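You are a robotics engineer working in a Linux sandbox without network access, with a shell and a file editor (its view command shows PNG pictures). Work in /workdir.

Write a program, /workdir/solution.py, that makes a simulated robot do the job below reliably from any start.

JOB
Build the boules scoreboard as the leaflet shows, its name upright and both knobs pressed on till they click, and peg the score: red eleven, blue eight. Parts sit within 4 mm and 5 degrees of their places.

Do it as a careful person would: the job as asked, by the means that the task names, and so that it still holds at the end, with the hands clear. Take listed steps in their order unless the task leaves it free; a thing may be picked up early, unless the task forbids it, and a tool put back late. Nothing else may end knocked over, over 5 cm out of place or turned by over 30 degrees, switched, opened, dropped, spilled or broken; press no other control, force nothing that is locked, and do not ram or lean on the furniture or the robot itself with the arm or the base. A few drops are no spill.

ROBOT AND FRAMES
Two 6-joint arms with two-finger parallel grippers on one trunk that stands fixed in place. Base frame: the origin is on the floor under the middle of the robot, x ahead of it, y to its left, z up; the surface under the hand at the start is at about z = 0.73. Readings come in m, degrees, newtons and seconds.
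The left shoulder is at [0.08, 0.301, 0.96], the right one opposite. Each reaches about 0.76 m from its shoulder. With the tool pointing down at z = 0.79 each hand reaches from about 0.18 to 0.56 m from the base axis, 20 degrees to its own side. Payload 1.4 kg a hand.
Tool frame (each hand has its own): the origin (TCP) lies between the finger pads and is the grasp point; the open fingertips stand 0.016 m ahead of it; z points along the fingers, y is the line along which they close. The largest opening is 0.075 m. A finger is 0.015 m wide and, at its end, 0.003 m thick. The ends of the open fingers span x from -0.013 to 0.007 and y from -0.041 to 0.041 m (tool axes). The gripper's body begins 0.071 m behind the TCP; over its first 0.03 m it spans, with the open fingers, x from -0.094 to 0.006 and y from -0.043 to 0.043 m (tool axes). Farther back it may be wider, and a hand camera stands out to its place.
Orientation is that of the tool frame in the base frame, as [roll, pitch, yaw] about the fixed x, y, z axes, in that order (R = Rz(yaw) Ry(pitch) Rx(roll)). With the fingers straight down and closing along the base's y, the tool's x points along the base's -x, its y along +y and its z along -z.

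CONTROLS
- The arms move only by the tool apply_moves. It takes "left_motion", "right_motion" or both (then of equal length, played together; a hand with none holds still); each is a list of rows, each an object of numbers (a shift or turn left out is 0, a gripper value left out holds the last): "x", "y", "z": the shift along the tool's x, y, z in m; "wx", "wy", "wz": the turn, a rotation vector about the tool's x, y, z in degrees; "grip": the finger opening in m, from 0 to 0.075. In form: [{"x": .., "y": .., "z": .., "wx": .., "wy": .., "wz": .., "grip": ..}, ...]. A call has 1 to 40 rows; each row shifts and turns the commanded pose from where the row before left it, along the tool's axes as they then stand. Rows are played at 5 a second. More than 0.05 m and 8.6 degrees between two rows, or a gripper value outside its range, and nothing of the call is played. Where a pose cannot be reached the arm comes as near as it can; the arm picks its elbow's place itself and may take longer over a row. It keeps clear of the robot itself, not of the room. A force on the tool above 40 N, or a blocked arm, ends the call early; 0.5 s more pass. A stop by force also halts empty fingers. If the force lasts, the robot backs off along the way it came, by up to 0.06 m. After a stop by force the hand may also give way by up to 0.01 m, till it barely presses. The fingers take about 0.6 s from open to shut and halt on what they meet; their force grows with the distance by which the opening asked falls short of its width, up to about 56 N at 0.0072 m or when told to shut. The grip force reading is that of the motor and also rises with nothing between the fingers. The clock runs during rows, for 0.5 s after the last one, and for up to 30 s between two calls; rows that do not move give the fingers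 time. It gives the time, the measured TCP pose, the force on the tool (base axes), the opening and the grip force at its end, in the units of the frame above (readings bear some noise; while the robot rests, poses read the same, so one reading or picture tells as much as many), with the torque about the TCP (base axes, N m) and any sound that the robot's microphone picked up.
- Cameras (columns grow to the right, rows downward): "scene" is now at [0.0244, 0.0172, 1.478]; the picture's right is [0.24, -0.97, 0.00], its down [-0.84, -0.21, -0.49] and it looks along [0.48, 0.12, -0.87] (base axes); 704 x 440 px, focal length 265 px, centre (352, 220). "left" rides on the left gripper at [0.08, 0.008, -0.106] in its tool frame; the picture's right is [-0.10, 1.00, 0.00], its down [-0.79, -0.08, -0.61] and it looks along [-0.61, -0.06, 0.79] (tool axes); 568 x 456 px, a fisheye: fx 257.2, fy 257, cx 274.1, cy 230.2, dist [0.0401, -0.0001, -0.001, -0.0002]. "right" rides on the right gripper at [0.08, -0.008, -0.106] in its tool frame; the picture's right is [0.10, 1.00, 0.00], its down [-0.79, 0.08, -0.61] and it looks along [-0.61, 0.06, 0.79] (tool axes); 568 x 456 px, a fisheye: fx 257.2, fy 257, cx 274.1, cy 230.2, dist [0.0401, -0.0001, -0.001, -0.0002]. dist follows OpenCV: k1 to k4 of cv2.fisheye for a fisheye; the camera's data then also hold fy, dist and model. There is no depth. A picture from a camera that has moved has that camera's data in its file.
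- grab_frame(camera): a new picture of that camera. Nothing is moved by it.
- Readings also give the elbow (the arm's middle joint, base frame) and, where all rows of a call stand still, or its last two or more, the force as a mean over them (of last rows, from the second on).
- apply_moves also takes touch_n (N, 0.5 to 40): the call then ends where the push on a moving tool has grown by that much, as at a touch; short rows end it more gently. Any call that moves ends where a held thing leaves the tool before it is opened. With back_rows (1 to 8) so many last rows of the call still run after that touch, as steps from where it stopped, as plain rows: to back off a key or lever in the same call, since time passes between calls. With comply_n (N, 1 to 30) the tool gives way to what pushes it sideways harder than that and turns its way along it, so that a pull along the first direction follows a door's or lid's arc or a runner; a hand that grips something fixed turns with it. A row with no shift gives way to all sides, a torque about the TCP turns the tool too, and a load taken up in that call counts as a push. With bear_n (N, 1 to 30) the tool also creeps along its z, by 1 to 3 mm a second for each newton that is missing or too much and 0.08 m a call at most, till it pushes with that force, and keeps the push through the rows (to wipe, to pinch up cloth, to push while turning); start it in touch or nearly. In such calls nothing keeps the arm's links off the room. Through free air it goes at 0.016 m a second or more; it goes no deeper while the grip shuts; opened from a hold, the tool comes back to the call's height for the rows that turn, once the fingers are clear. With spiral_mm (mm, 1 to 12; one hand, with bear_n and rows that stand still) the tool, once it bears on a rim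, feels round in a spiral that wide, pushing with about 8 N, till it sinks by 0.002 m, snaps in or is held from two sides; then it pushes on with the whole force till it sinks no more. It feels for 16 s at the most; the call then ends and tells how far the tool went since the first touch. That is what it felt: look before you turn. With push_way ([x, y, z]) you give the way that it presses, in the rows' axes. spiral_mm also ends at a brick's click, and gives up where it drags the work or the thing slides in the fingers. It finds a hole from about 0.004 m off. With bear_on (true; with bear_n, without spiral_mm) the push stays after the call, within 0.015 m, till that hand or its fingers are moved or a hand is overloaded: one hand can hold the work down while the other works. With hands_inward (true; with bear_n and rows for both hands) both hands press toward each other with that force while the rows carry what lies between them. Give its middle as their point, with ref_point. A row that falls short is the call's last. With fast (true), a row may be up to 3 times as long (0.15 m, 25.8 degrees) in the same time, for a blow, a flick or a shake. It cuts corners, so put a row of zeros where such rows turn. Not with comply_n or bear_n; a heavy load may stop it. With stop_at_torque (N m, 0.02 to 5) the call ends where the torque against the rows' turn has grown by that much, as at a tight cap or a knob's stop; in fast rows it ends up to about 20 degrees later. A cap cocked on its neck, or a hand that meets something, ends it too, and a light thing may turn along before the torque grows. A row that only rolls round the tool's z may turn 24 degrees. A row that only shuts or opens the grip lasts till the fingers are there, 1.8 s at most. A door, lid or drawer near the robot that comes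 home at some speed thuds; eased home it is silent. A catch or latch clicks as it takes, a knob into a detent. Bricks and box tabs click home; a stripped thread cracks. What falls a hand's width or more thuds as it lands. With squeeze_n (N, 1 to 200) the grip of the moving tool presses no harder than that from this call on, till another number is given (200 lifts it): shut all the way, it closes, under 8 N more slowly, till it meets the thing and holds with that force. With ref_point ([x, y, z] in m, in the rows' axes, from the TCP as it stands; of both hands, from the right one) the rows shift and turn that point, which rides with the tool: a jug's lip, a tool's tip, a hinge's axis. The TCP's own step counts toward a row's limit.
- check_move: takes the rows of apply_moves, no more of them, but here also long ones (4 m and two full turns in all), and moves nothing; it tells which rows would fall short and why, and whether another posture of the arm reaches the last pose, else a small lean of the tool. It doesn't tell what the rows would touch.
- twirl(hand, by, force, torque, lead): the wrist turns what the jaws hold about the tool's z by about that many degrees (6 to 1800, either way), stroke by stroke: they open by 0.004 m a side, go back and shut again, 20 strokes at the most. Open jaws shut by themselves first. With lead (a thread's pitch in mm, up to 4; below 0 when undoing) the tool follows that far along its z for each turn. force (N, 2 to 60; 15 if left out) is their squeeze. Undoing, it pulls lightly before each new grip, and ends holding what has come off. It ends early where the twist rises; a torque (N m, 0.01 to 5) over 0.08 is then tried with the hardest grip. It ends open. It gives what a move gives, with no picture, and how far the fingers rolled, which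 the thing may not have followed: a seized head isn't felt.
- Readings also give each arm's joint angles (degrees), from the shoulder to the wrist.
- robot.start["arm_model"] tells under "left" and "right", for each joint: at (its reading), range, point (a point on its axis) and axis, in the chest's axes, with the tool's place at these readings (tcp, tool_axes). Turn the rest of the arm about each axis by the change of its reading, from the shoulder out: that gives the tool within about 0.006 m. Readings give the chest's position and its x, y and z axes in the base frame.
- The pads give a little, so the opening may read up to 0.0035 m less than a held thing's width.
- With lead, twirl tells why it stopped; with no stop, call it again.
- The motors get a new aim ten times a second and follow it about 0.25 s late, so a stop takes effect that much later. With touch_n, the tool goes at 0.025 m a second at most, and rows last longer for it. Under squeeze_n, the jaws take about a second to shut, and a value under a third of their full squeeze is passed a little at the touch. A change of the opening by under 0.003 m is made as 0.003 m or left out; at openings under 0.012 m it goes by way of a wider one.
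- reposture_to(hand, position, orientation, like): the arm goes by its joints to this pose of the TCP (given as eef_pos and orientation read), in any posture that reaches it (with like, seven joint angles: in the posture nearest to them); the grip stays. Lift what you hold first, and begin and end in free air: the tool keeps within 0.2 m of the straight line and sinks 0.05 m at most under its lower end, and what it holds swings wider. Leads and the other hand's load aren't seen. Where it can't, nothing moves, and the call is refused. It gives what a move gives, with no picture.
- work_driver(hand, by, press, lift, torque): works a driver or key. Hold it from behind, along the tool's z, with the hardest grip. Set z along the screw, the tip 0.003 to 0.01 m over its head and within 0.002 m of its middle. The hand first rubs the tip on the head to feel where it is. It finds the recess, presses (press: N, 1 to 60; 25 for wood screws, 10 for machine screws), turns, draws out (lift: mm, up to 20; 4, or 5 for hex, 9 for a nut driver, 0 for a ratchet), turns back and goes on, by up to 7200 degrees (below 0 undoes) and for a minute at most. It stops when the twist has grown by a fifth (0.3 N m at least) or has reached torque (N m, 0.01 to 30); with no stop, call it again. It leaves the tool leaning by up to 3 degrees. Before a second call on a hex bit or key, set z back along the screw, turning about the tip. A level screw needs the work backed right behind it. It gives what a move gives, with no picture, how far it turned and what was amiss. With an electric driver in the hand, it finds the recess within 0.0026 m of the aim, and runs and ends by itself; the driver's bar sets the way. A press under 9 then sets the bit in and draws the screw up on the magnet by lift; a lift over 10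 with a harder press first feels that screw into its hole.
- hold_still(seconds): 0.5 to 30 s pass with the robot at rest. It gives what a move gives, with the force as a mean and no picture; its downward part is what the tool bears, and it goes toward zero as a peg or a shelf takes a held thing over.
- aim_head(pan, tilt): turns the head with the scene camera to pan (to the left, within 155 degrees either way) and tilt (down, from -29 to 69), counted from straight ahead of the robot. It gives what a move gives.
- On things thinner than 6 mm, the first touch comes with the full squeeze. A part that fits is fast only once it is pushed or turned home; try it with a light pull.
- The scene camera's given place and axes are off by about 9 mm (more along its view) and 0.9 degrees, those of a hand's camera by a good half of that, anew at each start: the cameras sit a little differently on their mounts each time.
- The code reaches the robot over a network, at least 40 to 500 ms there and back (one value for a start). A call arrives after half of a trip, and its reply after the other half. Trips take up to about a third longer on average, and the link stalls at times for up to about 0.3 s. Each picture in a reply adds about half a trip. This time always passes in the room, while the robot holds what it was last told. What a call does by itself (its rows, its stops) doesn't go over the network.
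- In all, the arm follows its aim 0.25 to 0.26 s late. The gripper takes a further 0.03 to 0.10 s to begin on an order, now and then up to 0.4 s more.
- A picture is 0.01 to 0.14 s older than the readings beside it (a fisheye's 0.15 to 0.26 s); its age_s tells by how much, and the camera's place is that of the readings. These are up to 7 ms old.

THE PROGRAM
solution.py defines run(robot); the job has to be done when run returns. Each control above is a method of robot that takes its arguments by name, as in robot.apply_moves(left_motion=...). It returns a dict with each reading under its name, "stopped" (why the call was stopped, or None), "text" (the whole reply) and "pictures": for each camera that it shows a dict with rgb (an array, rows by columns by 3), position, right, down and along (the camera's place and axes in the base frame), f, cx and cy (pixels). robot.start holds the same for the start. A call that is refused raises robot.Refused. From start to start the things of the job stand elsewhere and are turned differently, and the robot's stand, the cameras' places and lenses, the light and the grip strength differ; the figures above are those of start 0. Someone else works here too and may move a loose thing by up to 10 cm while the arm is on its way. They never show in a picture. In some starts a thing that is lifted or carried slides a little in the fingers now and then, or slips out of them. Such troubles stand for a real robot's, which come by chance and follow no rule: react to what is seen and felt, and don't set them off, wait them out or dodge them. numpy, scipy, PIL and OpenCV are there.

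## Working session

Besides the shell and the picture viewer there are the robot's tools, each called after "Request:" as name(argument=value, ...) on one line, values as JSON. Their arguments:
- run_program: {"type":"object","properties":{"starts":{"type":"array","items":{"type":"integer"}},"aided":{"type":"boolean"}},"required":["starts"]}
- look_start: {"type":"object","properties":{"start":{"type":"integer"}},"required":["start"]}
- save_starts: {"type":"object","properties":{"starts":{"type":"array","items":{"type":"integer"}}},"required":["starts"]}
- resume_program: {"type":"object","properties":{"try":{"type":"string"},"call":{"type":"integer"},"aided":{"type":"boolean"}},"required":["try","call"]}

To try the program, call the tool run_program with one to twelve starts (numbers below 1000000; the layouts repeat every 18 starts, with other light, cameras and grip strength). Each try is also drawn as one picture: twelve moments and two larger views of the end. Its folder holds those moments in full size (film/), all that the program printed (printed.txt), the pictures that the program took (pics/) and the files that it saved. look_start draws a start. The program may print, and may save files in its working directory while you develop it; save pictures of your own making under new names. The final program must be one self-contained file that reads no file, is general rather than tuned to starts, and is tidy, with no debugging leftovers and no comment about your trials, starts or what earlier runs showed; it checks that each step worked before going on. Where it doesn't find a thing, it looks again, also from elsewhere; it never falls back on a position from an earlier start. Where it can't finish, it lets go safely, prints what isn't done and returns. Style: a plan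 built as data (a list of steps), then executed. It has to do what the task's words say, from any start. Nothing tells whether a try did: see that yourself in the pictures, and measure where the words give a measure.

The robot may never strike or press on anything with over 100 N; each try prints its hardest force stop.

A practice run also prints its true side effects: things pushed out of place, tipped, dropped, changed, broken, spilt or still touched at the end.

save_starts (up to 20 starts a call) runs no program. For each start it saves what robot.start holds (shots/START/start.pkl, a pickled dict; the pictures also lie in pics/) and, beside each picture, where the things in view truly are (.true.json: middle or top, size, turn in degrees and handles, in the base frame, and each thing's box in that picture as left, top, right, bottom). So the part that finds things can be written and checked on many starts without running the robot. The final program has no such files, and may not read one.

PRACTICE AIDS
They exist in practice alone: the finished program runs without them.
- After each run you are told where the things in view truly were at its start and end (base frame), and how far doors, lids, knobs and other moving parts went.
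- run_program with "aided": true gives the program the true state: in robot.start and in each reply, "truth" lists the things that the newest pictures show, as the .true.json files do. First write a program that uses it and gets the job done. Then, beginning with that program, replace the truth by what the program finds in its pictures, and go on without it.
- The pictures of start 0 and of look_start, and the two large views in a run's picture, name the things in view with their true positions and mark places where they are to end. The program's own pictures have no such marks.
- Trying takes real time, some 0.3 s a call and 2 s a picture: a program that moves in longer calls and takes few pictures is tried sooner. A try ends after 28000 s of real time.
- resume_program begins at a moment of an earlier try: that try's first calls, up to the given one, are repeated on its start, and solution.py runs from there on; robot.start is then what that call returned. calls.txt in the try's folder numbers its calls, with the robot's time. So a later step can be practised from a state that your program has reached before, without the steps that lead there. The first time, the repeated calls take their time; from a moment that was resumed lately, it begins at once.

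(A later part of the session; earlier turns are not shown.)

```bash
cd /workdir; cat src/b_shapes.py; cat src/g_grips.py
```

```text
# ---------------------------------------------------------------- the parts' models (millimetres)

MM = 0.001
CUES = ("crease", "hole", "dark", "steel", "white", "wood", "red", "blue", "yellow", "orange", "brown")


class Shape:
    """A thing's looks and bulk: edges to find in pictures, and convex solids. Built in millimetres."""

    def __init__(self):
        self.solids, self.blocks, self.rods, self.balls = [], [], [], []
        self.edges = np.zeros((0, 17))

    def solid(self, vertices):
        vertices = np.asarray(vertices, float) * MM
        planes = ConvexHull(vertices).equations
        self.solids.append(planes[np.unique(planes.round(5), axis=0, return_index=True)[1]])
        self.blocks.append((vertices.min(0), vertices.max(0)))
        return self

    @property
    def middle(self):
        return np.mean(self.blocks[0], axis=0)

    def spheres(self):
        """Centres and radii of spheres that fill the blocks."""
        rows = []
        for low, high in self.blocks:
            radius = (high - low).min() / 2
            counts = np.ceil((high - low - 2 * radius) / max(1.6 * radius, 0.012) - 1e-6).astype(int) + 1
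            centres = grid(*[np.linspace(a + radius, b - radius, n) for a, b, n in zip(low, high, counts)])
            rows.append(np.column_stack(centres + [np.full(counts.prod(), radius)]))
        return np.vstack(rows)

    def _edge(self, points, along, out, face, other, cue):
        columns = [np.broadcast_to(np.asarray(v, float), points.shape) for v in (along, out, face, other)]
        labels = np.tile([CUES.index(cue), norm(points[1] - points[0]) * MM], (len(points), 1))
        self.edges = np.vstack([self.edges, np.hstack([points * MM, labels] + columns)])

    def line(self, a, b, out, face, other, cue, gap=4):
        """A straight edge between two faces; out points away from the stuff that cue names."""
        a, b = np.asarray(a, float), np.asarray(b, float)
        points = np.linspace(a, b, max(3, round(norm(b - a) / gap)) + 2)[1:-1]
        self._edge(points, unit(b - a), out, face, other, cue)
        return self

    def box(self, low, high, cue=None, skip=()):
        """skip names the faces, like "-z", whose edges don't show."""
        ends = np.array([low, high], float)
        for u, i, j in itertools.product(range(3), (0, 1), (0, 1)):
            v = (u + 1) % 3
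            if cue and "-+"[i] + "xyz"[u] not in skip and "-+"[j] + "xyz"[v] not in skip:
                a, b = ends.copy()
                a[u] = b[u] = ends[i, u]
                a[v] = b[v] = ends[j, v]
                one, two = np.eye(3)[u] * (2 * i - 1), np.eye(3)[v] * (2 * j - 1)
                self.line(a, b, one + two, one, two, cue)
        return self.solid(corners(low, high))

    def patch(self, centre, u, v, cue, gap=2):
        """A rectangle with the half sides u and v, in the face that looks along u x v."""
        face = unit(np.cross(u, v))
        for out, along in ((u, v), (-u, v), (v, u), (-v, u)):
            self.line(centre + out - along, centre + out + along, out, face, face, cue, gap)
        return self

    def hole(self, centre, face, radius, count):
        rim = circle(face, count)
        self._edge(centre + radius * rim, np.cross(face, rim), rim, face, face, "hole")
        return self

    def rod(self, x, y, low, high, radius, cue, rims=()):
        """An upright cylinder; rims lists the ends (-1, 1) that show."""
        self.rods.append((np.array([x, y, low]) * MM, np.array([x, y, high]) * MM, radius * MM, CUES.index(cue)))
        ring = circle(Z, 24)
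        for end in rims:
            centre = np.array([x, y, high if end > 0 else low])
            self._edge(centre + radius * ring, np.cross(Z, ring), ring + end * Z, end * Z, ring, cue)
        return self.solid(np.vstack([radius * circle(Z, 12) + (x, y, z) for z in (low, high)]))

    def ball(self, z, radius, cue):
        self.balls.append((z * MM * Z, radius * MM, CUES.index(cue)))
        return self.solid(np.vstack([radius * (math.cos(a) * circle(Z, 8) + math.sin(a) * Z) + z * Z
                                     for a in (-1.3, -0.65, 0, 0.65, 1.3)]))

    def outline(self, eye):
        """The edge points that face an eye, as rows of place, cue, spacing, direction and outward way."""
        E = self.edges.copy()
        view = unit(eye - E[:, :3])
        facing = np.sort([(view * E[:, 11:14]).sum(1), (view * E[:, 14:17]).sum(1)], axis=0)
        flat = (E[:, 11:14] * E[:, 14:17]).sum(1) > 0.99
        E[(facing[0] > 0) & ~flat, 3] = CUES.index("crease")
        rows = [E[np.where(flat | (facing[0] > 0), facing[0] > 0.15, facing[1] > 0), :11]]
        for a, b, radius, cue in self.rods:
            off = (eye - a) * (1, 1, 0)
            c = min(radius / max(norm(off), 1e-6), 1.0)
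            line = np.linspace(a, b, max(3, round(norm(b - a) / 0.002)) + 2)[1:-1]
            for side in (-1, 1) if c < 0.9 else ():
                out = c * unit(off) + side * math.sqrt(1 - c * c) * np.cross(Z, unit(off))
                rows.append(np.hstack([line + radius * out, np.tile(np.r_[cue, 0.002, Z, out], (len(line), 1))]))
        for centre, radius, cue in self.balls:
            view, c = unit(eye - centre), min(radius / norm(eye - centre), 0.99)
            ring = circle(view, 48)
            out = c * view + math.sqrt(1 - c * c) * ring
            rows.append(np.hstack([centre + radius * out, np.tile([cue, radius / 8], (48, 1)), np.cross(view, ring), out]))
        return np.vstack(rows)

    def hides(self, eye, points, grow):
        """Which points lie in or behind the solids, grown by so much, as seen from the eye."""
        hidden = np.zeros(len(points), bool)
        for planes in self.solids:
            start = planes[:, :3] @ eye + planes[:, 3] - grow
            if start.max() > 0:
                slope = (points - eye) @ planes[:, :3].T + 1e-12
                t = -start / slope
                hidden |= np.where(slope < 0, t, 0).max(1) < np.where(slope >= 0, t, 1).min(1).clip(0, 1)
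        return hidden


FOOT_TOP, HOLDER_TOP, POST_HEIGHT, BAR_HEIGHT, TENON = 25.6, 22.0, 165.0, 24.0, 18.0
SIDE = {"red": -1, "blue": 1}
CHALK_HOLE, RING = (25.0, -26.0), (-25.0, -26.0)


def mortise(colour):
    return np.array([65.0 * SIDE[colour], 22.0, FOOT_TOP])


def score_hole(points):
    """Even scores run up a post's left side and odd ones up its right."""
    return np.array([10.0 if points % 2 else -10.0, -9.0, 16.0 + 21.0 * (points // 2)])


def foot_shape():
    """It stands on z = 0 with its front to -y; so do the other parts."""
    shape = Shape().box((-110, -52, 0), (110, 52, FOOT_TOP), "wood")
    for colour in SIDE:
        shape.patch(mortise(colour), 16.5 * X, 6.3 * Y, "hole")
    return shape.hole(np.r_[CHALK_HOLE, FOOT_TOP], Z, 6.4, 20).rod(*RING, FOOT_TOP, 31, 15, "crease", (1,))


def post_shape(colour):
    left, right = sorted((20 * SIDE[colour], -26 * SIDE[colour]))
    shape = Shape().box((left, -9, 0), (right, 9, POST_HEIGHT), colour)
    for points in range(14):
        shape.hole(score_hole(points), -Y, 2.7, 8)
    return shape.box((-16, -6, -TENON), (16, 6, 0), "wood", ("+z",)).rod(0, 0, POST_HEIGHT, POST_HEIGHT + 34, 4, "wood")


def bar_shape():
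    shape = Shape().box((-95, -12, 0), (95, 12, BAR_HEIGHT), "wood")
    for x in (-65, 65):
        shape.hole(np.array([x, 0, BAR_HEIGHT]), Z, 4.4, 16).hole(x * X, -Z, 4.4, 16)
    return shape


NAME = [[(-37, -4), (-37, 4), (-33, 4), (-32, 2), (-33, -0.5), (-37, -0.5)], [(-22.5, 4), (-28, 4), (-28, -4), (-22.5, -4)],
        [(-28, 0), (-24.5, 0)], [(-25.5, 6.5), (-24.5, 7.5)], [(-20, 4), (-13, 4)], [(-16.5, 4), (-16.5, -4)],
        [(-11, -4), (-7.5, 4), (-4.5, -4)], [(0, -4), (0, 4), (6, -4), (6, 4)],
        [(13.5, -5), (10.5, -3), (9.5, 0), (11, 3.5), (13.5, 4.5), (16.5, 3.5), (17.5, 0), (16.5, -3), (13.5, -5), (17.5, -7), (20, -6.5)],
        [(21.5, 4), (21.5, -2.5), (24.5, -4.5), (27, -2.5), (27, 4)], [(38, 4), (32.5, 4), (32.5, -4), (38, -4)], [(32.5, 0), (36, 0)]]


def strokes(image, blur):
    """What stands out as thin lines in an image."""
    image = cv2.GaussianBlur(image, (0, 0), blur)
    return image - cv2.GaussianBlur(image, (0, 0), 4)


def lettering():
    """The name in the middle of both faces of the bar, two pixels to a millimetre."""
    lines = [np.int32(np.array(line) * (2, -2) + (82, 17)) for line in NAME]
    return strokes(cv2.polylines(np.zeros((35, 165), np.float32), lines, False, 1.0), 2)


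def leaflet_shape():
    """A panel that leans back from its lower edge; its brown plan view stands out."""
    up = np.array([0, math.sin(math.radians(28)), math.cos(math.radians(28))])
    plan = 101.5 * X + 50 * up
    shape = Shape().patch(153 * up, 210 * X, 149 * up, "white", 12).patch(plan, 72.5 * X, 34 * up, "wood", 4)
    shape.solid([plan + x * X + h * up + y * Y for x in (-72.5, 72.5) for h in (-34, 34) for y in (0, 5)])
    for k in range(8):
        shape.solid([x * X + (37.7 * k + h) * up + y * Y for x in (-210, 210) for h in (0, 37.7) for y in (0, 170 - 22 * k)])
    return shape


@dataclass
class Grip:
    pose: np.ndarray         # the tool's, in the thing's frame
    width: float
    cost: float


def pinches(width, points, closing, ahead, tilts, pads, cost):
    """Grips that close along an axis, tilted about it from ahead, with a point at a place (x, z) on the pads."""
    grips = []
    for point, tilt, (x, z), side in itertools.product(points, tilts, pads, (1, -1)):
        way = turn(closing, tilt)[:3, :3] @ ahead
        pose = frame([np.cross(side * closing, way), side * closing, way], np.array(point) * MM) @ shift(-x * MM, 0, -z * MM)
        grips.append(Grip(pose, width * MM, cost(point, tilt) + 0.1 * (z - pads[0][1])))
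    return grips


def resting(shape, *turns):
    """The shape, turned in these ways, with its middle over the origin and its lowest point on z = 0."""
    poses = []
    for T in turns:
        T = T @ move(-shape.middle)
        lowest = min(apply(T, corners(*block))[:, 2].min() for block in shape.blocks)
        poses.append(shift(z=-lowest) @ T)
    return poses


@dataclass(eq=False)
class Kind:
    """What is known of a kind of thing beforehand."""
    shape: Shape
    cue: str                 # the stuff that it is sought by
    rests: list              # how it can lie on the table, the usual way first
    twins: np.ndarray        # turns that leave it the same
    grips: list = ()
    squeeze: float = 50.0
    weight: float = 0.1
    spare: float = 0.008     # between it and each open finger
    contrast: float = 1.0    # how well its edges show
    lookalikes: list = ()    # turns that don't leave it the same, but nearly all of its outline


SAME, HALVES, ROUND = turn(Z, [0]), turn(Z, [0, 180]), turn(Z, np.arange(0, 360, 15))
UPRIGHT, LYING = np.eye(4), turn(X, -90)


def make_kinds():
    foot, bar, holder = foot_shape(), bar_shape(), Shape().box((-110, -25, 0), (110, 25, HOLDER_TOP), "brown")
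    slate, leaflet = Shape().box((-43.5, -3, 0), (43.5, 3, 160), "dark"), leaflet_shape()
    jack, chalk = Shape().ball(0, 15, "orange"), Shape().rod(0, 0, 0, 60, 6, "white", (-1, 1))
    knob = Shape().ball(19, 15, "steel").rod(0, 0, 0, 10, 12.5, "steel", (-1,))
    peg = Shape().rod(0, 0, -15.7, 0, 7.2, "yellow", (-1, 1)).rod(0, 0, -17.3, -15.7, 5.6, "yellow", (-1,)).rod(0, 0, 0, 16, 2.5, "wood", (1,))
    walls = [pinches(2 * half, [(x, y, FOOT_TOP) for x in (-65, 65)], Y, -Z, span(30, 5), [(-4, -0.5)], lambda p, t: abs(t) / 12)
             for y, half in ((40.1, 11.9), (-18.1, 33.9))]
    rolls = turn(X, [0, 90, 180, 270])
    kinds = {
        "foot": Kind(foot, "wood", resting(foot, UPRIGHT), SAME, walls[0] + walls[1], 200, 4.8, 0.0035),
        "bar": Kind(bar, "wood", resting(bar, *rolls), HALVES,
                    pinches(24, [(x, 0, 12) for x in span(30, 15)], Y, -Z, span(60, 10), [(0, 4), (0, 8)], lambda p, t: abs(p[0]) / 30)
                    + pinches(24, [(-55, 0, 12), (55, 0, 12)], Y, -Z, span(40, 20), [(0, 4)], lambda p, t: 6)
                    + [grip for closing, ahead in ((Z, Y), (Y, Z))
                       for grip in pinches(24, [(x, 0, 12) for x in span(60, 30)], closing, ahead, span(60, 10), [(0, 15)],
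                                           lambda p, t: abs(t) / 30 + abs(p[0]) / 15)],
                    200, 0.8, lookalikes=move(bar.middle) @ rolls[1:] @ move(-bar.middle)),
        "holder": Kind(holder, "brown", resting(holder, UPRIGHT), SAME),
        "leaflet": Kind(leaflet, "wood", resting(leaflet, UPRIGHT), SAME),
        "slate": Kind(slate, "dark", resting(slate, LYING, UPRIGHT), HALVES,
                      pinches(6, [(x, 0, z) for x in span(24, 12) for z in (146, 153)], Y, -Z, span(80, 5), [(0, 3)],
                              lambda p, t: abs(p[0]) / 30 + (p[2] - 146) / 20), 200, 2.2),
        "jack": Kind(jack, "orange", resting(jack, UPRIGHT), (ROUND[:, None] @ turn(X, span(60, 15))).reshape(-1, 4, 4),
                     pinches(30, [(0, 0, 0)], X, -Z, [0], [(0, 10)], lambda p, t: 0), 25),
        "chalk": Kind(chalk, "white", resting(chalk, LYING, UPRIGHT), ROUND,
                      pinches(12, [(0, 0, 44), (0, 0, 52)], X, -Z, np.arange(0, 121, 10), [(0, 4), (0, 9), (2, 11.5)],
                              lambda p, t: (p[2] - 44) / 20)
                      + pinches(60, [(0, 0, 30)], Z, Y, span(40, 10), [(1, 9)], lambda p, t: 3), 35),
        "knob": Kind(knob, "steel", resting(knob, UPRIGHT, turn(X, -82)), ROUND,
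                     pinches(30, [(0, 0, 19)], X, -Z, np.r_[0:41:10, 46, 52, 60:101:10], [(-1, 2), (0, 7)], lambda p, t: t / 60)
                     + pinches(34, [(0, 0, 17)], Z, Y, span(30, 15), [(0, 4)], lambda p, t: 2)
                     + pinches(37, [(1, 0, 16)], unit(X - Z), Y, span(30, 15), [(0, 4)], lambda p, t: 4)
                     + pinches(37, [(-1, 0, 16)], unit(X + Z), Y, span(30, 15), [(0, 4)], lambda p, t: 4),
                     200, 0.6, contrast=0.92),
        "peg": Kind(peg, "yellow", resting(peg, LYING, UPRIGHT), ROUND,
                    pinches(14, [(0, 0, -12), (0, 0, -9)], X, Z, np.arange(40, 131, 5), [(1, 9), (2, 11), (3, 12)], lambda p, t: t / 60)
                    + pinches(14, [(0, 0, -9)], X, Z, (50, 52.5, 55, 125, 127.5, 130), [(-3, 12.5)], lambda p, t: 4)
                    + pinches(33.5, [(0, 0, -0.75)], Z, Y, span(40, 10), [(1, 8)], lambda p, t: 2)
                    + pinches(33.5, [(0, 0, -0.75)], Z, Y, (-40, -35, 35, 40), [(-2, 10)], lambda p, t: 4),
                    40, contrast=0.87, lookalikes=[shift(z=-0.0165) @ turn(X, 180)]),
    }
    for colour in SIDE:
        post = post_shape(colour)
        kinds[colour] = Kind(post, colour, resting(post, *(LYING @ turn(Z, [0, 180, 90, -90]))), SAME,
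                             pinches(46, [(-3 * SIDE[colour], 0, z) for z in range(30, 141, 15)], X, Y, np.arange(-70, 41, 5),
                                     [(0, 4), (0, 8)], lambda p, t: abs(p[2] - 70) / 60), 200, 0.95)
    return kinds
< truncated lines 283-375 >
...    self.things = None       # what stands round it, where that isn't what stands there now


def seat_stop(name, pose, slides=None):
    seat = SEATS[name]
    return Stop(KINDS[PARTS[name]], pose, -pose[:3, :3] @ seat.way * (seat.depth + 0.02), slides or seat.slides, seat.clicks)


@dataclass
class Leg:
    """One carry of a part: the grip is on the part turned by twin; it ends in one of a stop's poses."""
    arm: Arm
    grip: Grip
    twin: np.ndarray
    stop: Stop
    choice: int


class Transfer:
    """Finds the arm and grip that take a part to its goal, by way of free spots on the table where need be.

    Costs are kept in rows with a column for each arm and grip. Reserve keeps the joints so many more degrees off their limits.
    """

    def __init__(self, arms, body, things, reserve=0.0):
        self.arms, self.body, self.things = arms, body, [thing for thing in things if thing is not body]
        self.holder = next((arm for arm in arms if arm.load is body), None)
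        grips = list(body.kind.grips) + ([Grip(self.holder.hold, self.holder.gap, 0.0)] if self.holder else [])
        self.columns, self.grips = list(itertools.product(arms, grips)), np.array([grip.pose for grip in grips])
        # Limits are eased for the grip in which a part is held, which is never quite the one that was planned.
        self.sorts, self.reserve = np.array([(grip.width, k == len(body.kind.grips)) for k, grip in enumerate(grips)]), reserve
        bulky = hand_spheres()
        fits = distances(apply(self.grips, bulky[:, :3]), bulky[:, 3], blocks_of([(body.shape, np.eye(4))])) > 0.003
        self.fixed = np.tile([grip.cost if fit else np.inf for grip, fit in zip(grips, fits)], 2)
        for failed, pose in body.failures:
            self.fixed += np.concatenate([3 * (arm is failed) * ramp(apart(pose, self.grips)[1], 45, 0) for arm in arms])
        if self.holder:
            self.fixed[[len(grips) - 1, -1]] = np.inf

    def costs(self, stop, exact=True, wanted=None):
        """The cost of each column at a stop, and its best pose; only exact ones heed what is in the way."""
        tools = stop.poses[:, None] @ self.grips
        wanted = np.ones(len(self.columns), bool) if wanted is None else wanted
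        table = np.full((len(tools), 2, len(self.grips)), np.inf)
        for (k, some), sort in itertools.product(enumerate(wanted.reshape(2, -1)), np.unique(self.sorts, axis=0)):
            rows, columns = np.nonzero((tools[..., 2, 2] < (-0.8 if stop.pressed else 0.35)) & some & (self.sorts == sort).all(1))
            if len(rows):
                table[rows, k, columns] = self._costs(self.arms[k], *sort, tools[rows, columns], stop.outs[rows], stop, exact)
        table = table.reshape(len(tools), -1) + stop.slides[:, None] / 0.012
        return table.min(0), table.argmin(0)

    def _costs(self, arm, width, eased, tools, outs, stop, exact):
        """The cost of tool poses at a stop: of the worst place on the part's way out and on the open fingers' way back."""
        opening, things = min(width + 2 * self.body.kind.spare, OPEN), stop.things or self.things
        reserve, ease = (-2.0, 0.002) if eased else (self.reserve, 0.0)
        spaces, dip = (Space(arm, [width, opening], things), Space(arm, [opening], things)), 0.0005 + ease
        lowest = (tools[:, 2, :3] @ spaces[1].spheres[:, :3].T - spaces[1].spheres[:, 3]).min(-1) + tools[:, 2, 3]
        cost = np.where(lowest > TABLE - dip, 0.0, np.inf)
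        for back, out in [(0, 0), (0, 1), (1, 0), (0, 0.2), (0.4, 0), (0, 0.5)][:6 if exact else 2]:
            live, space = np.isfinite(cost), spaces[back > 0]
            q = arm.angles(move(out * outs[live]) @ tools[live] @ shift(z=-back * STANDOFF))
            slack = arm.chain.slack(q) - reserve
            here = np.where(slack > 4, 2 * ramp(slack, 22, 4) + np.abs(q[:, 4] - 90) / 60 + np.abs(q[:, 5]) / 200, np.inf)
            k = np.isfinite(here)
            if stop.pressed and not back + out:
                here[k] += 12 * ramp(arm.strength(q[k]), 28, 12)
            if exact and k.any():
                gaps, freedom = space.gaps(q[k], dip), space.freedom(q[k]) - 0.001 * reserve
                clear = (gaps > 0.001 - ease) & (freedom > 0)
                here[k] += np.where(clear, 2 * ramp(gaps, 0.012, 0) + 3 * ramp(freedom, 0.015, 0), np.inf)
            cost[live] = np.maximum(cost[live], here)
        return cost

    def source(self):
        """The cost of having the part in each column's grip, and the twin to take."""
        body = self.body
        if self.holder:
            held = [arm is self.holder and grip is self.columns[-1][1] for arm, grip in self.columns]
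            return np.where(held, 0, np.inf), np.zeros(len(held), int)
        stop = seat_stop(body.name, body.pose, [0.0]) if body.seated else Stop(body.kind, body.pose)
        if body.tumbled and not body.seated:
            # It may lie on another thing, which the fingertips may then brush as they do the table.
            stop.things = [Ghost(thing.shape, shift(z=-0.0015) @ thing.pose) for thing in self.things]
        costs, twins = self.costs(stop)
        return costs + self.fixed, twins

    def outlook(self, rough):
        """About the cost of having the part in each column's grip, after regrasps at spots with these rough costs."""
        held = self.source()[0]
        for _ in range(2 if len(rough) else 0):
            held = np.minimum(held, (rough + (rough + held).min(1, keepdims=True)).min(0) + self.fixed + REGRASP)
        return held

    def plan(self, goal, spots, direct=True):
        """The next leg of the way; spots gives the free spots when they are needed."""
        (start, twins), stops, tables = self.source(), [goal], [self.costs(goal)]
        column, best = int(np.argmin(start + tables[0][0])), 0
        if not direct or (start + tables[0][0])[column] > REGRASP + 4:
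            stops += spots()
            tables += [self.costs(stop, exact=False) for stop in stops[1:]]
            column, best = self._detour(start, stops, tables, direct)
        return Leg(*self.columns[column], self.body.kind.twins[twins[column]], stops[best], tables[best][1][column])

    def anywhere(self, spots):
        """The easiest leg to one of some spots."""
        start, twins = self.source()
        rough = [(start + self.costs(stop, False, np.isfinite(start))[0]).min() for stop in spots]
        for k in np.argsort(rough)[:60]:
            end, choices = self.costs(spots[k], True, np.isfinite(start))
            column = int(np.argmin(start + end))
            if np.isfinite((start + end)[column]):
                return Leg(*self.columns[column], self.body.kind.twins[twins[column]], spots[k], choices[column])
        raise NoGrip("no grip moves the " + self.body.name)

    def _detour(self, start, stops, tables, direct):
        """The first column and stop of the cheapest way with up to three regrasps; stops get exact when they are chosen."""
        exact = {0}
        while True:
            C = np.array([table[0] for table in tables])
            levels = [np.r_[0, np.full(len(C) - 1, np.inf)]]
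            for _ in range(3):
                onward = (C + levels[-1][:, None]).min(0)
                levels.append(np.r_[0, (C[1:] + onward + self.fixed).min(1) + REGRASP])
            entry, chain = start, []
            for level in levels[::-1]:
                totals = C + level[:, None] + entry
                totals[0] += 0 if direct or chain else np.inf
                stop, column = np.unravel_index(np.argmin(totals), totals.shape)
                if np.isinf(totals[stop, column]):
                    raise NoGrip("no grip takes the " + self.body.name + " to its place")
                chain.append((int(column), int(stop)))
                entry = C[stop] + self.fixed
                if stop == 0:
                    break
            rough = {stop for _, stop in chain} - exact
            if not rough:
                return chain[0]
            for stop in rough:
                tables[stop] = self.costs(stops[stop])
            exact |= rough


WORK_ROOM = Shape().box((-150, -95, 0), (150, 110, 220))
BOARD_ROOM = Shape().box((-125, -67, 0), (125, 67, 75)).box((-110, -5, 0), (110, 50, 260))


class Table:
    """The stretch of table that the things stand on, with a hand's width more at its ends, and the board's site on it."""

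    def __init__(self, world):
        self.world, self.site, self.shut_in = world, None, set()
        self.seed = 0            # of the free spots, which stay the same while a part is on its way
        points = np.vstack([apply(thing.pose, corners(*block))[:, :2] for thing in world.known() for block in thing.shape.blocks])
        inner, along = 0.8 * points + 0.1 * (points.min(0) + points.max(0)), 0.16 * world.things["leaflet"].pose[:2, 0]
        self.bounds = ConvexHull(np.vstack([points, inner + along, inner - along])).equations

    def carries(self, body, poses):
        points = apply(poses, corners(*body.shape.blocks[0]))[..., :2]
        return (points @ self.bounds[:, :2].T + self.bounds[:, 2]).max((-1, -2)) < 0.02

    def fixtures(self):
        return [thing for thing in self.world.known() if not thing.kind.grips or thing.parent is self.world.things["holder"]]

    def loose(self):
        """The parts that lie on the table, but for the foot."""
        return [body for body in self.world.known() if body.kind.grips and body.parent is None and body.name != "foot"]

    def standing(self, name, site):
        """What will stand round a part when its turn has come."""
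        before = list(SEATS)[:list(SEATS).index(name)]
        return ([thing for thing in self.fixtures() if thing.name not in before + [name]]
                + [Ghost(KINDS[PARTS[other]].shape, site @ SEATS[other].pose) for other in before])

    def in_the_way(self, body, sites):
        """Whether a loose thing lies where the board is to be built; those that go in first may lie closer."""
        spheres = body.shape.spheres()
        centres = apply(inv(sites) @ body.pose, spheres[:, :3])
        shape, margin = (KINDS["foot"].shape, 0.025) if "post" in body.name else (WORK_ROOM, 0.0)
        return distances(centres, spheres[:, 3], blocks_of([(shape, np.eye(4))])) < margin

    def board(self, body):
        """The room that the board may take up by the time of a part's turn."""
        return [] if body.name == "foot" else [Ghost(KINDS["foot"].shape if "post" in body.name else BOARD_ROOM, self.site)]

    def can_take(self, body, things, reserve=0.0):
        return np.isfinite(Transfer(self.world.arms, body, things, reserve).source()[0]).any()

    def spots(self, body, rests=None):
        """Other free places to lay a part down in; the slate can't be taken up from the table, and a fallen knob may stay on its side."""
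        if body.name == "slate" and rests is None:
            return []
        rests = body.kind.rests[:1 + (body.tumbled and body.kind is KINDS["knob"])] if rests is None else rests
        x, y, yaw = np.random.default_rng(self.seed).uniform((0.1, -0.5, 0), (0.65, 0.7, 360), (30000, 3)).T
        poses = shift(x, y, TABLE) @ turn(Z, yaw) @ np.resize(rests, (len(x), 4, 4))
        distance, degrees = apart(poses, body.pose)
        poses = poses[self.carries(body, poses) & ((distance > 0.045) | (degrees > 12))]
        others = [thing for thing in self.world.known() if thing is not body]
        if self.site is not None and body.name != "foot":
            others = others + [Ghost(KINDS["foot"].shape if "post" in body.name else WORK_ROOM, self.site)]
        return [Stop(body.kind, pose) for pose in poses[~self.world.crowded(body, poses, 0.03, others)][:300]]

    def tipping_spots(self, transfer):
        """Where the bar, let go on an edge, tips onto the next face toward standing upright, and is easily taken again."""
        bar = transfer.body
        spots = self.spots(bar, [bar.kind.rests[int(bar.pose[2, 2] < -0.7)]])
        tilt = move(bar.shape.middle) @ turn(X, 33) @ move(-bar.shape.middle)
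        handy = [spot for spot in spots if (transfer.costs(spot, False)[0] + transfer.fixed).min() < 2]
        return [Stop(bar.kind, shift(z=0.0085) @ spot.poses[0] @ tilt) for spot in handy]

    def choose_site(self):
        """Where all parts go in most easily, and the fewest have to be moved; the foot's own place is the first site."""
        things, fixtures = self.world.things, self.fixtures()
        x, y, yaw = grid(np.arange(0.34, 0.54, 0.02), np.arange(-0.2, 0.55, 0.025), np.arange(-150, 10, 10))
        sites = shift(x, y, TABLE) @ turn(Z, yaw)
        sites = sites[self.carries(things["foot"], sites) & ~self.world.crowded(things["foot"], sites, 0.04, fixtures)]
        sites = np.concatenate([[self.world.at_rest(things["foot"])], sites])
        moving = REGRASP * (sum(self.in_the_way(body, sites) for body in self.loose()) + (np.arange(len(sites)) > 0))
        transfers = {name: Transfer(self.world.arms, things[name], fixtures, 3.0) for name in SEATS}
        rough = {name: np.array([transfers[name].costs(stop, False)[0] for stop in self.spots(things[name])]) for name in SEATS}
        outlooks = {name: transfers[name].outlook(rough[name]) for name in SEATS}

        def cost(name, site, exact):
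            transfer, outlook = transfers[name], outlooks[name]
            transfer.things = self.standing(name, site)
            if exact and not (things[name] in self.loose() and self.in_the_way(things[name], site)):
                outlook = transfer.outlook(rough[name])
            goal = seat_stop(name, site @ SEATS[name].pose)
            return min((transfer.costs(goal, exact, np.isfinite(outlook))[0] + outlook).min() * (1 + (name == "slate")), 60)

        totals, order = moving, ["slate", "red post", "blue post", "foot"]
        for names, keep in ((order[:1], 500), (order[1:], 200), ([name for name in SEATS if name not in order], 200)):
            totals = totals + [sum(cost(name, site, False) for name in names) for site in sites]
            best = np.argsort(totals)[:keep]
            sites, totals, moving = sites[best], totals[best], moving[best]
        # What a site turns out to cost more than was thought, its neighbours will too.
        exact, least = np.zeros(len(sites), bool), totals[0]
        while not exact[np.argmin(totals)] and (exact.sum() < 12 or totals[exact].min() > least + 45) and exact.sum() < 40:
            k = np.argmin(totals)
            distance, degrees = apart(sites, sites[k])
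            more = moving[k] + sum(cost(name, sites[k], True) for name in SEATS) - totals[k]
            totals = totals + min(more, 25) * np.exp(-(distance / 0.04) ** 2 - (degrees / 20) ** 2) * ~exact
            totals[k] += max(more - 25, 0)
            exact[k] = True
        self.site = sites[np.argmin(np.where(exact, totals, np.inf))]
        self.shut_in = {body for body in self.loose() if not self.can_take(body, fixtures + self.board(body), 5.0)}
```

```bash
cd /workdir; wc src/*; cat src/i_plan.py
```

```text
   222   1137   8430 src/a_geometry.py
   322   2450  17395 src/b_shapes.py
   121    934   6835 src/c_picture.py
   278   1535  12659 src/d_world.py
   410   2812  22972 src/e_arms.py
   252   1679  13733 src/f_paths.py
   297   2230  17723 src/g_grips.py
   575   3055  28635 src/h_job.py
    65    287   2427 src/i_plan.py
  2542  16119 130809 total


# ---------------------------------------------------------------- the plan

@dataclass(eq=False)
class Step:
    words: str
    action: object           # what the job does,
    check: object            # and how it tells that this is done
    arguments: tuple = ()


def placing(words, name):
    return Step(words, Job.place, Job.is_placed, (name,))


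PLAN = [
    Step("look over the table", Job.survey, Job.is_surveyed),
    Step("know where all parts are", Job.find, Job.knows_all),
    Step("choose the board's site", Job.choose_site, Job.has_site),
    Step("make room for the board", Job.clear_site, Job.has_room),
    placing("lay the foot ready", "foot"),
    placing("stand the red post on the left", "red post"),
    placing("stand the blue post on the right", "blue post"),
    placing("slide the slate between the posts", "slate"),
    placing("put the name bar on, upright", "name bar"),
    placing("press the left knob on till it clicks", "first knob"),
    placing("press the right knob on till it clicks", "second knob"),
    placing("stand the chalk in its hole", "chalk"),
    placing("lay the jack on its ring", "jack"),
    placing(f"peg red {SCORE['red']}", "first peg"),
    placing(f"peg blue {SCORE['blue']}", "second peg"),
    Step("look the board over", Job.inspect, Job.is_inspected),
]
TRIES = 8


def execute(job, plan):
    """Keeps doing the first step that isn't done, till all are or one has had all its tries; gives the steps that are left."""
    tries, farthest = Counter(), 0
    while True:
        left = list(itertools.dropwhile(lambda step: step.check(job, *step.arguments), plan))
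        if len(plan) - len(left) > farthest:
            tries, farthest = Counter(), len(plan) - len(left)
        if not left or tries[left[0]] == TRIES:
            return left
        step = left[0]
        tries[step] += 1
        try:
            for arm in job.world.arms:
                if arm.load:
                    job.look_at_load(arm, arm.hand)
            step.action(job, *step.arguments)
        except Trouble as trouble:
            print(f"{step.words}: {trouble}")


def run(robot):
    job = Job(World(robot))
    try:
        left = execute(job, PLAN)
    finally:
        job.stand_down()
    left = [step.words for step in left if not step.check(job, *step.arguments)]
    print("Not done: " + "; ".join(left) if left else "The board is built and the score is pegged.")
```

```bash
cd /workdir; sed -n 1,300p src/h_job.py
```

```text
# ---------------------------------------------------------------- the job

# Looks over the table: how far each arm is turned outward, and how far the hands lean.
SURVEY = [((35, 5), 28), ((-5, -30), 28), ((-35, 10), 0), ((10, -35), 0), ((70, 35), 25), ((35, -5), 5)]


def seat_pose(things, name):
    """Where a part belongs, going by the parts that it goes into."""
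    seat = SEATS[name]
    poses = [things[base].pose @ inv(SEATS[base].pose) @ seat.pose for base in seat.bases]
    if len(poses) == 1:
        return poses[0]
    left, right = (apply(pose, tip + seat.depth * Z) for pose, tip in zip(poses, seat.tips))
    x, z = unit(right - left), unit(sum(poses)[:3, 2])
    return frame([x, np.cross(z, x), z], (left + right) / 2 - seat.depth * z)


def nearest_twin(kind, pose, other):
    """Of the turns that leave a thing the same, the one that takes its pose nearest to another."""
    return kind.twins[np.argmin(apart(pose @ kind.twins, other)[1])]


def misfit(things, body):
    """How far a part is out of its seat, and how far off its line."""
    seat, home = SEATS[body.name], seat_pose(things, body.name)
    tip, way = np.mean(seat.tips, 0), np.array(seat.way)
    offset = apply(inv(home) @ body.pose @ inv(nearest_twin(body.kind, home, body.pose)), tip) - tip
    return -offset @ way, norm(np.cross(offset, way))


def sunk(things, body):
    """Whether a post is so deep that it can only be in its mortise, though it may have shifted or tilted the foot."""
    out, aside = misfit(things, body)
    return "post" in body.name and -0.02 < out < TENON * MM - 0.005 and aside < 0.025


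def engaged(things, body):
    """Whether a part is at least a little way into its seat."""
    if body.name == "foot":
        return False
    out, aside = misfit(things, body)
    return sunk(things, body) or -0.02 < out < SEATS[body.name].depth - 0.001 and aside < 0.008


class Fitting:
    """A held part on the way into its seat, where it is to be let go so far short."""

    def __init__(self, things, arm, twin, short):
        self.things, self.arm, self.twin, self.short = things, arm, twin, short
        self.body, self.seat = arm.load, SEATS[arm.load.name]
        if engaged(things, self.body):
            self.twin = nearest_twin(self.body.kind, self.home, self.body.pose)

    @property
    def home(self):
        return seat_pose(self.things, self.body.name)

    @property
    def way(self):
        return self.home[:3, :3] @ self.seat.way

    @property
    def tip(self):
        """In the tool's frame."""
        return apply(self.body.rel @ inv(self.twin), np.mean(self.seat.tips, 0))

    @property
    def out(self):
        """How far the part has still to go."""
        return (apply(self.aim(0.0), self.tip) - apply(self.arm.tool.pose, self.tip)) @ self.way

    def aim(self, out):
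        """The tool's pose with the part in line with its seat and so far out of it."""
        return move(-out * self.way) @ self.home @ self.twin @ inv(self.body.rel)


class Job(Mover):
    """What the plan's steps do, and how they are checked."""

    def __init__(self, world):
        super().__init__(world)
        self.things, self.table = world.things, None
        self.placed, self.doubted = set(), set()
        self.surveyed = self.inspected = False

    # ------------------------------------------------------------ checks

    def is_surveyed(self):
        return self.surveyed

    def has_site(self):
        return self.table is not None

    def knows_all(self):
        return all(body.known for body in self.things.values())

    def has_room(self):
        return self.has_site() and (any(arm.load for arm in self.world.arms) or not self.obstacles())

    def is_placed(self, name):
        if name != "foot" or not self.has_site():
            return name in self.placed
        distance, degrees = apart(self.things[name].pose, self.table.site)
        return self.things[name].parent is None and distance < 0.02 and degrees < 8

    def is_inspected(self):
        return self.inspected

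    def obstacles(self):
        """Loose parts that lie on the board's site or can still be got from behind it, but for the one whose turn it is."""
        table, turns = self.table, [name for name in SEATS if not self.is_placed(name)]
        return [body for body in table.loose() if [body.name] != turns[:1]
                and (table.in_the_way(body, table.site) or body in table.shut_in and table.can_take(body, self.world.known()))]

    # ------------------------------------------------------------ finding things

    def look(self, *cameras, target=None):
        """New pictures; loose things that aren't where they were are sought in them, the target most readily."""
        world, views = self.world, self.world.look(*cameras)
        for body in world.known():
            if body.parent is None and sum(map(world.merit, world.family(body))) < (0 if target and target.rides_on(body) else -1.2):
                world.search(body, views, (*body.centre[:2], 0.16))
        if target and target.parent is None:
            world.turns_out_otherwise(target, views)
        if any(body.seated for body in world.known()):
            self.table.site = self.things["foot"].pose
        return views

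    def survey(self):
        """Looks over the table with the arms out of the way, then from the hands; what no hand saw clearly counts as not found."""
        world, sure = self.world, set()
        loose = [body for name, body in self.things.items() if name not in IN_HOLDER]
        for arm in world.arms:
            self.travel(arm, arm.polar(-arm.chain.side * heading(arm.tool.pose[:3, 3] - arm.chain.base), 0.2, 0.99, 10))
            self.park(arm)
        views = self.look("scene")
        for body in loose:
            world.search(body, views)
        for k, (outwards, lean) in enumerate(SURVEY):
            for arm, outward in sorted(zip(world.arms, outwards), key=lambda pair: -pair[1]):
                self.travel(arm, arm.polar(outward, 0.28, 1.02, lean, 20 * (-1) ** (k + 1)))
            views = self.look(*HANDS)
            sure = {body for body in loose if body.known and world.merit(body) > (-0.5 if body in sure else CLEARLY)}
            for body in set(loose) - sure:
                self.lose(body, tumbled=False)
            sure |= {body for body in loose if body not in sure and world.search(body, views) and world.merit(body) > CLEARLY}
            if k >= 2 and len(sure) == len(loose):
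                break
        for body in set(loose) - sure:
            self.lose(body, tumbled=False)
        self.surveyed = True

    def choose_site(self):
        self.table = Table(self.world)
        self.table.choose_site()

    def lose(self, body, tumbled=True):
        body.tumbled |= tumbled
        for member in self.world.family(body):
            if member.known and self.surveyed:
                self.ghosts.append(Ghost(member.shape, member.pose))
            member.known = False
            self.placed.discard(member.name)

    def watch(self, place, width):
        """Pictures of a stretch of table round a place, from both free hands and from the head."""
        across = place + self.random.normal(size=3)
        for arm in self.world.arms:
            if not arm.load and not self.observe(arm, place + np.outer((-0.5, 0.5), width * Y), across):
                self.park(arm)
            across = arm.camera.pose[:3, 3]
        return self.look(*HANDS, "scene")

    def find(self):
        """Looks for a lost thing where it was last, and then farther and farther from there."""
        body = next(body for body in self.things.values() if not body.known)
        last = np.r_[body.centre[:2], TABLE]
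        x, y = grid((0.3, 0.52), np.arange(-0.4, 0.7, 0.2))
        places = [body.centre, last] + sorted(np.c_[x, y, np.full(len(x), TABLE)], key=lambda place: norm(place - last))
        for k, place in enumerate(places):
            if self.recognise(body, self.watch(place, 0.24 if k else 0.08)):
                if body.parent or norm(body.centre - place) < 0.03:
                    return
                # What was seen off to one side has to bear a close look.
                self.lose(body, tumbled=False)
                if self.recognise(body, self.watch(body.centre, 0.04)):
                    return
        raise Trouble("can't find the " + body.name)

    def recognise(self, body, views):
        """Whether the pictures show a lost thing in the holder, in its seat or lying loose."""
        world, holder = self.world, self.things["holder"]
        if body.name in IN_HOLDER:
            pose = holder.pose @ move(np.array(IN_HOLDER[body.name]) * MM)
            if apart(pose, body.pose)[0] < 0.25 and world.spot(body, views, holder, [pose], spread(1.5, 2)):
                return True
        bases = SEATS[body.name].bases if body.name in SEATS else ()
        if bases and all(map(self.is_placed, bases)) and misfit(self.things, body)[1] < 0.04 and self.spot_seated(body, views):
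            return True
        return world.search(body, views)

    def spot_seated(self, body, views):
        """Whether the pictures show a part in its seat, however deep."""
        seat, home = SEATS[body.name], seat_pose(self.things, body.name)
        poses = [home @ move(-out * np.array(seat.way)) for out in np.arange(0, min(seat.depth, 0.06), 0.006)]
        return self.world.spot(body, views, self.things[seat.bases[0]], poses, spread((0.6, 0.6, 3), 1))

    # ------------------------------------------------------------ taking and leaving

    def take(self, body, leg):
        """Takes a part up, or only grips it if it is in its seat; where it has been moved, nothing is taken."""
        arm, planned, base, lifts = leg.arm, body.pose @ leg.twin, body.parent, not body.seated
        opening = leg.grip.width + 2 * body.kind.spare
        self.park(self.other(arm))
        self.fingers(arm, opening)
        self.travel(arm, arm.angles(planned @ leg.grip.pose @ shift(z=-STANDOFF)))
        for back, tolerance in ((0.028, 0.004), (0.018, 0.0015)):
            self.look(arm.hand, target=body)
            self.check_place(arm, body)
            pose = body.pose @ nearest_twin(body.kind, body.pose, planned)
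            distance, degrees = apart(pose, planned)
            if distance > 0.02 or degrees > 12:
                return
            tool = pose @ leg.grip.pose
            self.settle(arm, tool @ shift(z=-back), tolerance, tool[:3, 2])
        self.doubted.discard(body)
        self.approach(arm, tool, 0.0013)
        if apart(tool, arm.tool.pose)[0] > 0.007:
            self.back_off(arm)
            raise Trouble("something stops the fingers before the " + body.name)
        if self.fingers(arm, 0.0, squeeze_n=body.kind.squeeze)["stopped"]:
            self.fingers(arm, 0.0, squeeze_n=min(body.kind.squeeze, 7))
            self.fingers(arm, 0.0, squeeze_n=body.kind.squeeze)
        if not -0.005 < arm.gap - leg.grip.width < 0.003:
            self.fingers(arm, max(opening, arm.gap + 0.008))
            self.lose(body)
            self.back_off(arm)
            raise Trouble("missed the " + body.name)
        # The pads centre the thing and square it up.
        held = leg.grip.pose @ twist(untwist(inv(tool) @ arm.tool.pose) * (1, 0, 1, 0, 1, 0))
        body.settle(arm.tool, inv(held), in_pads(held, 1.5, 2) + spread(0.3, 0.8))
        arm.load, arm.burden, arm.grip = body, body.kind.weight, held
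        # Held chalk looks much like a strip of the table, so pictures of it only count once it has missed its hole.
        body.trusted = body.name == "chalk"
        shown = lifts and base and self.world.merit(base) > CLEARLY
        if lifts:
            self.approach(arm, shift(z=LIFT) @ arm.tool.pose, 0.007)
        self.look_at_load(arm, arm.hand)
        if shown and self.world.merit(base) < -CLEARLY:
            self.put_back(arm, tool, base)

    def put_back(self, arm, tool, holder):
        """Lowers the holder that has come up with a part, and lets go of both."""
        body = arm.load
        self.approach(arm, tool, 0.003)
        body.settle(holder, move(np.array(IN_HOLDER[body.name]) * MM), spread(1.5, 2))
        self.release(arm)
        self.lose(holder, tumbled=False)
        raise Trouble("the holder came up with the " + body.name)

    def check_place(self, arm, body):
        """A part that doesn't show where it is thought to be is sought from elsewhere before the fingers go there."""
        if self.world.merit(body) < 0 and body not in self.doubted:
            self.doubted.add(body)
            holder = self.things["holder"]
            gone = body.parent is holder and sum(map(self.world.merit, self.world.family(holder))) < 0
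            self.lose(holder if gone else body, tumbled=False)
            self.back_off(arm)
            raise Trouble("the " + body.name + " isn't where it was")

    def look_at_load(self, arm, *cameras, moved=True):
        """New pictures of a held part, which may have slid in the fingers if it has been moved."""
        self.check_load(arm)
        if moved and not arm.load.trusted:
            arm.load.loosen(in_pads(inv(arm.load.rel), 1.5, 1.5))
        views = self.look(*cameras, target=self.things["foot"])
        self.check_load(arm)
        if moved and self.world.turns_out_otherwise(arm.load, views):
            raise Trouble("the " + arm.load.name + " is the wrong way round")

    def check_load(self, arm):
        body = arm.load
        if arm.gap < min(grip.width for grip in body.kind.grips) / 3:
            arm.load, arm.burden, body.known = None, 0.0, False
            self.world.lay(body, body.pose, LOOSE)
            self.lose(body)
            raise Trouble("the " + body.name + " slipped out")

    def release(self, arm):
        """Opens the fingers and draws them back."""
        body, arm.load = arm.load, None
        self.fingers(arm, arm.gap + 2 * body.kind.spare)
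        self.back_off(arm)

    def put(self, arm, pose):
        """Lays the held thing down on the table in a pose."""
        body = arm.load
        self.park(self.other(arm))
```

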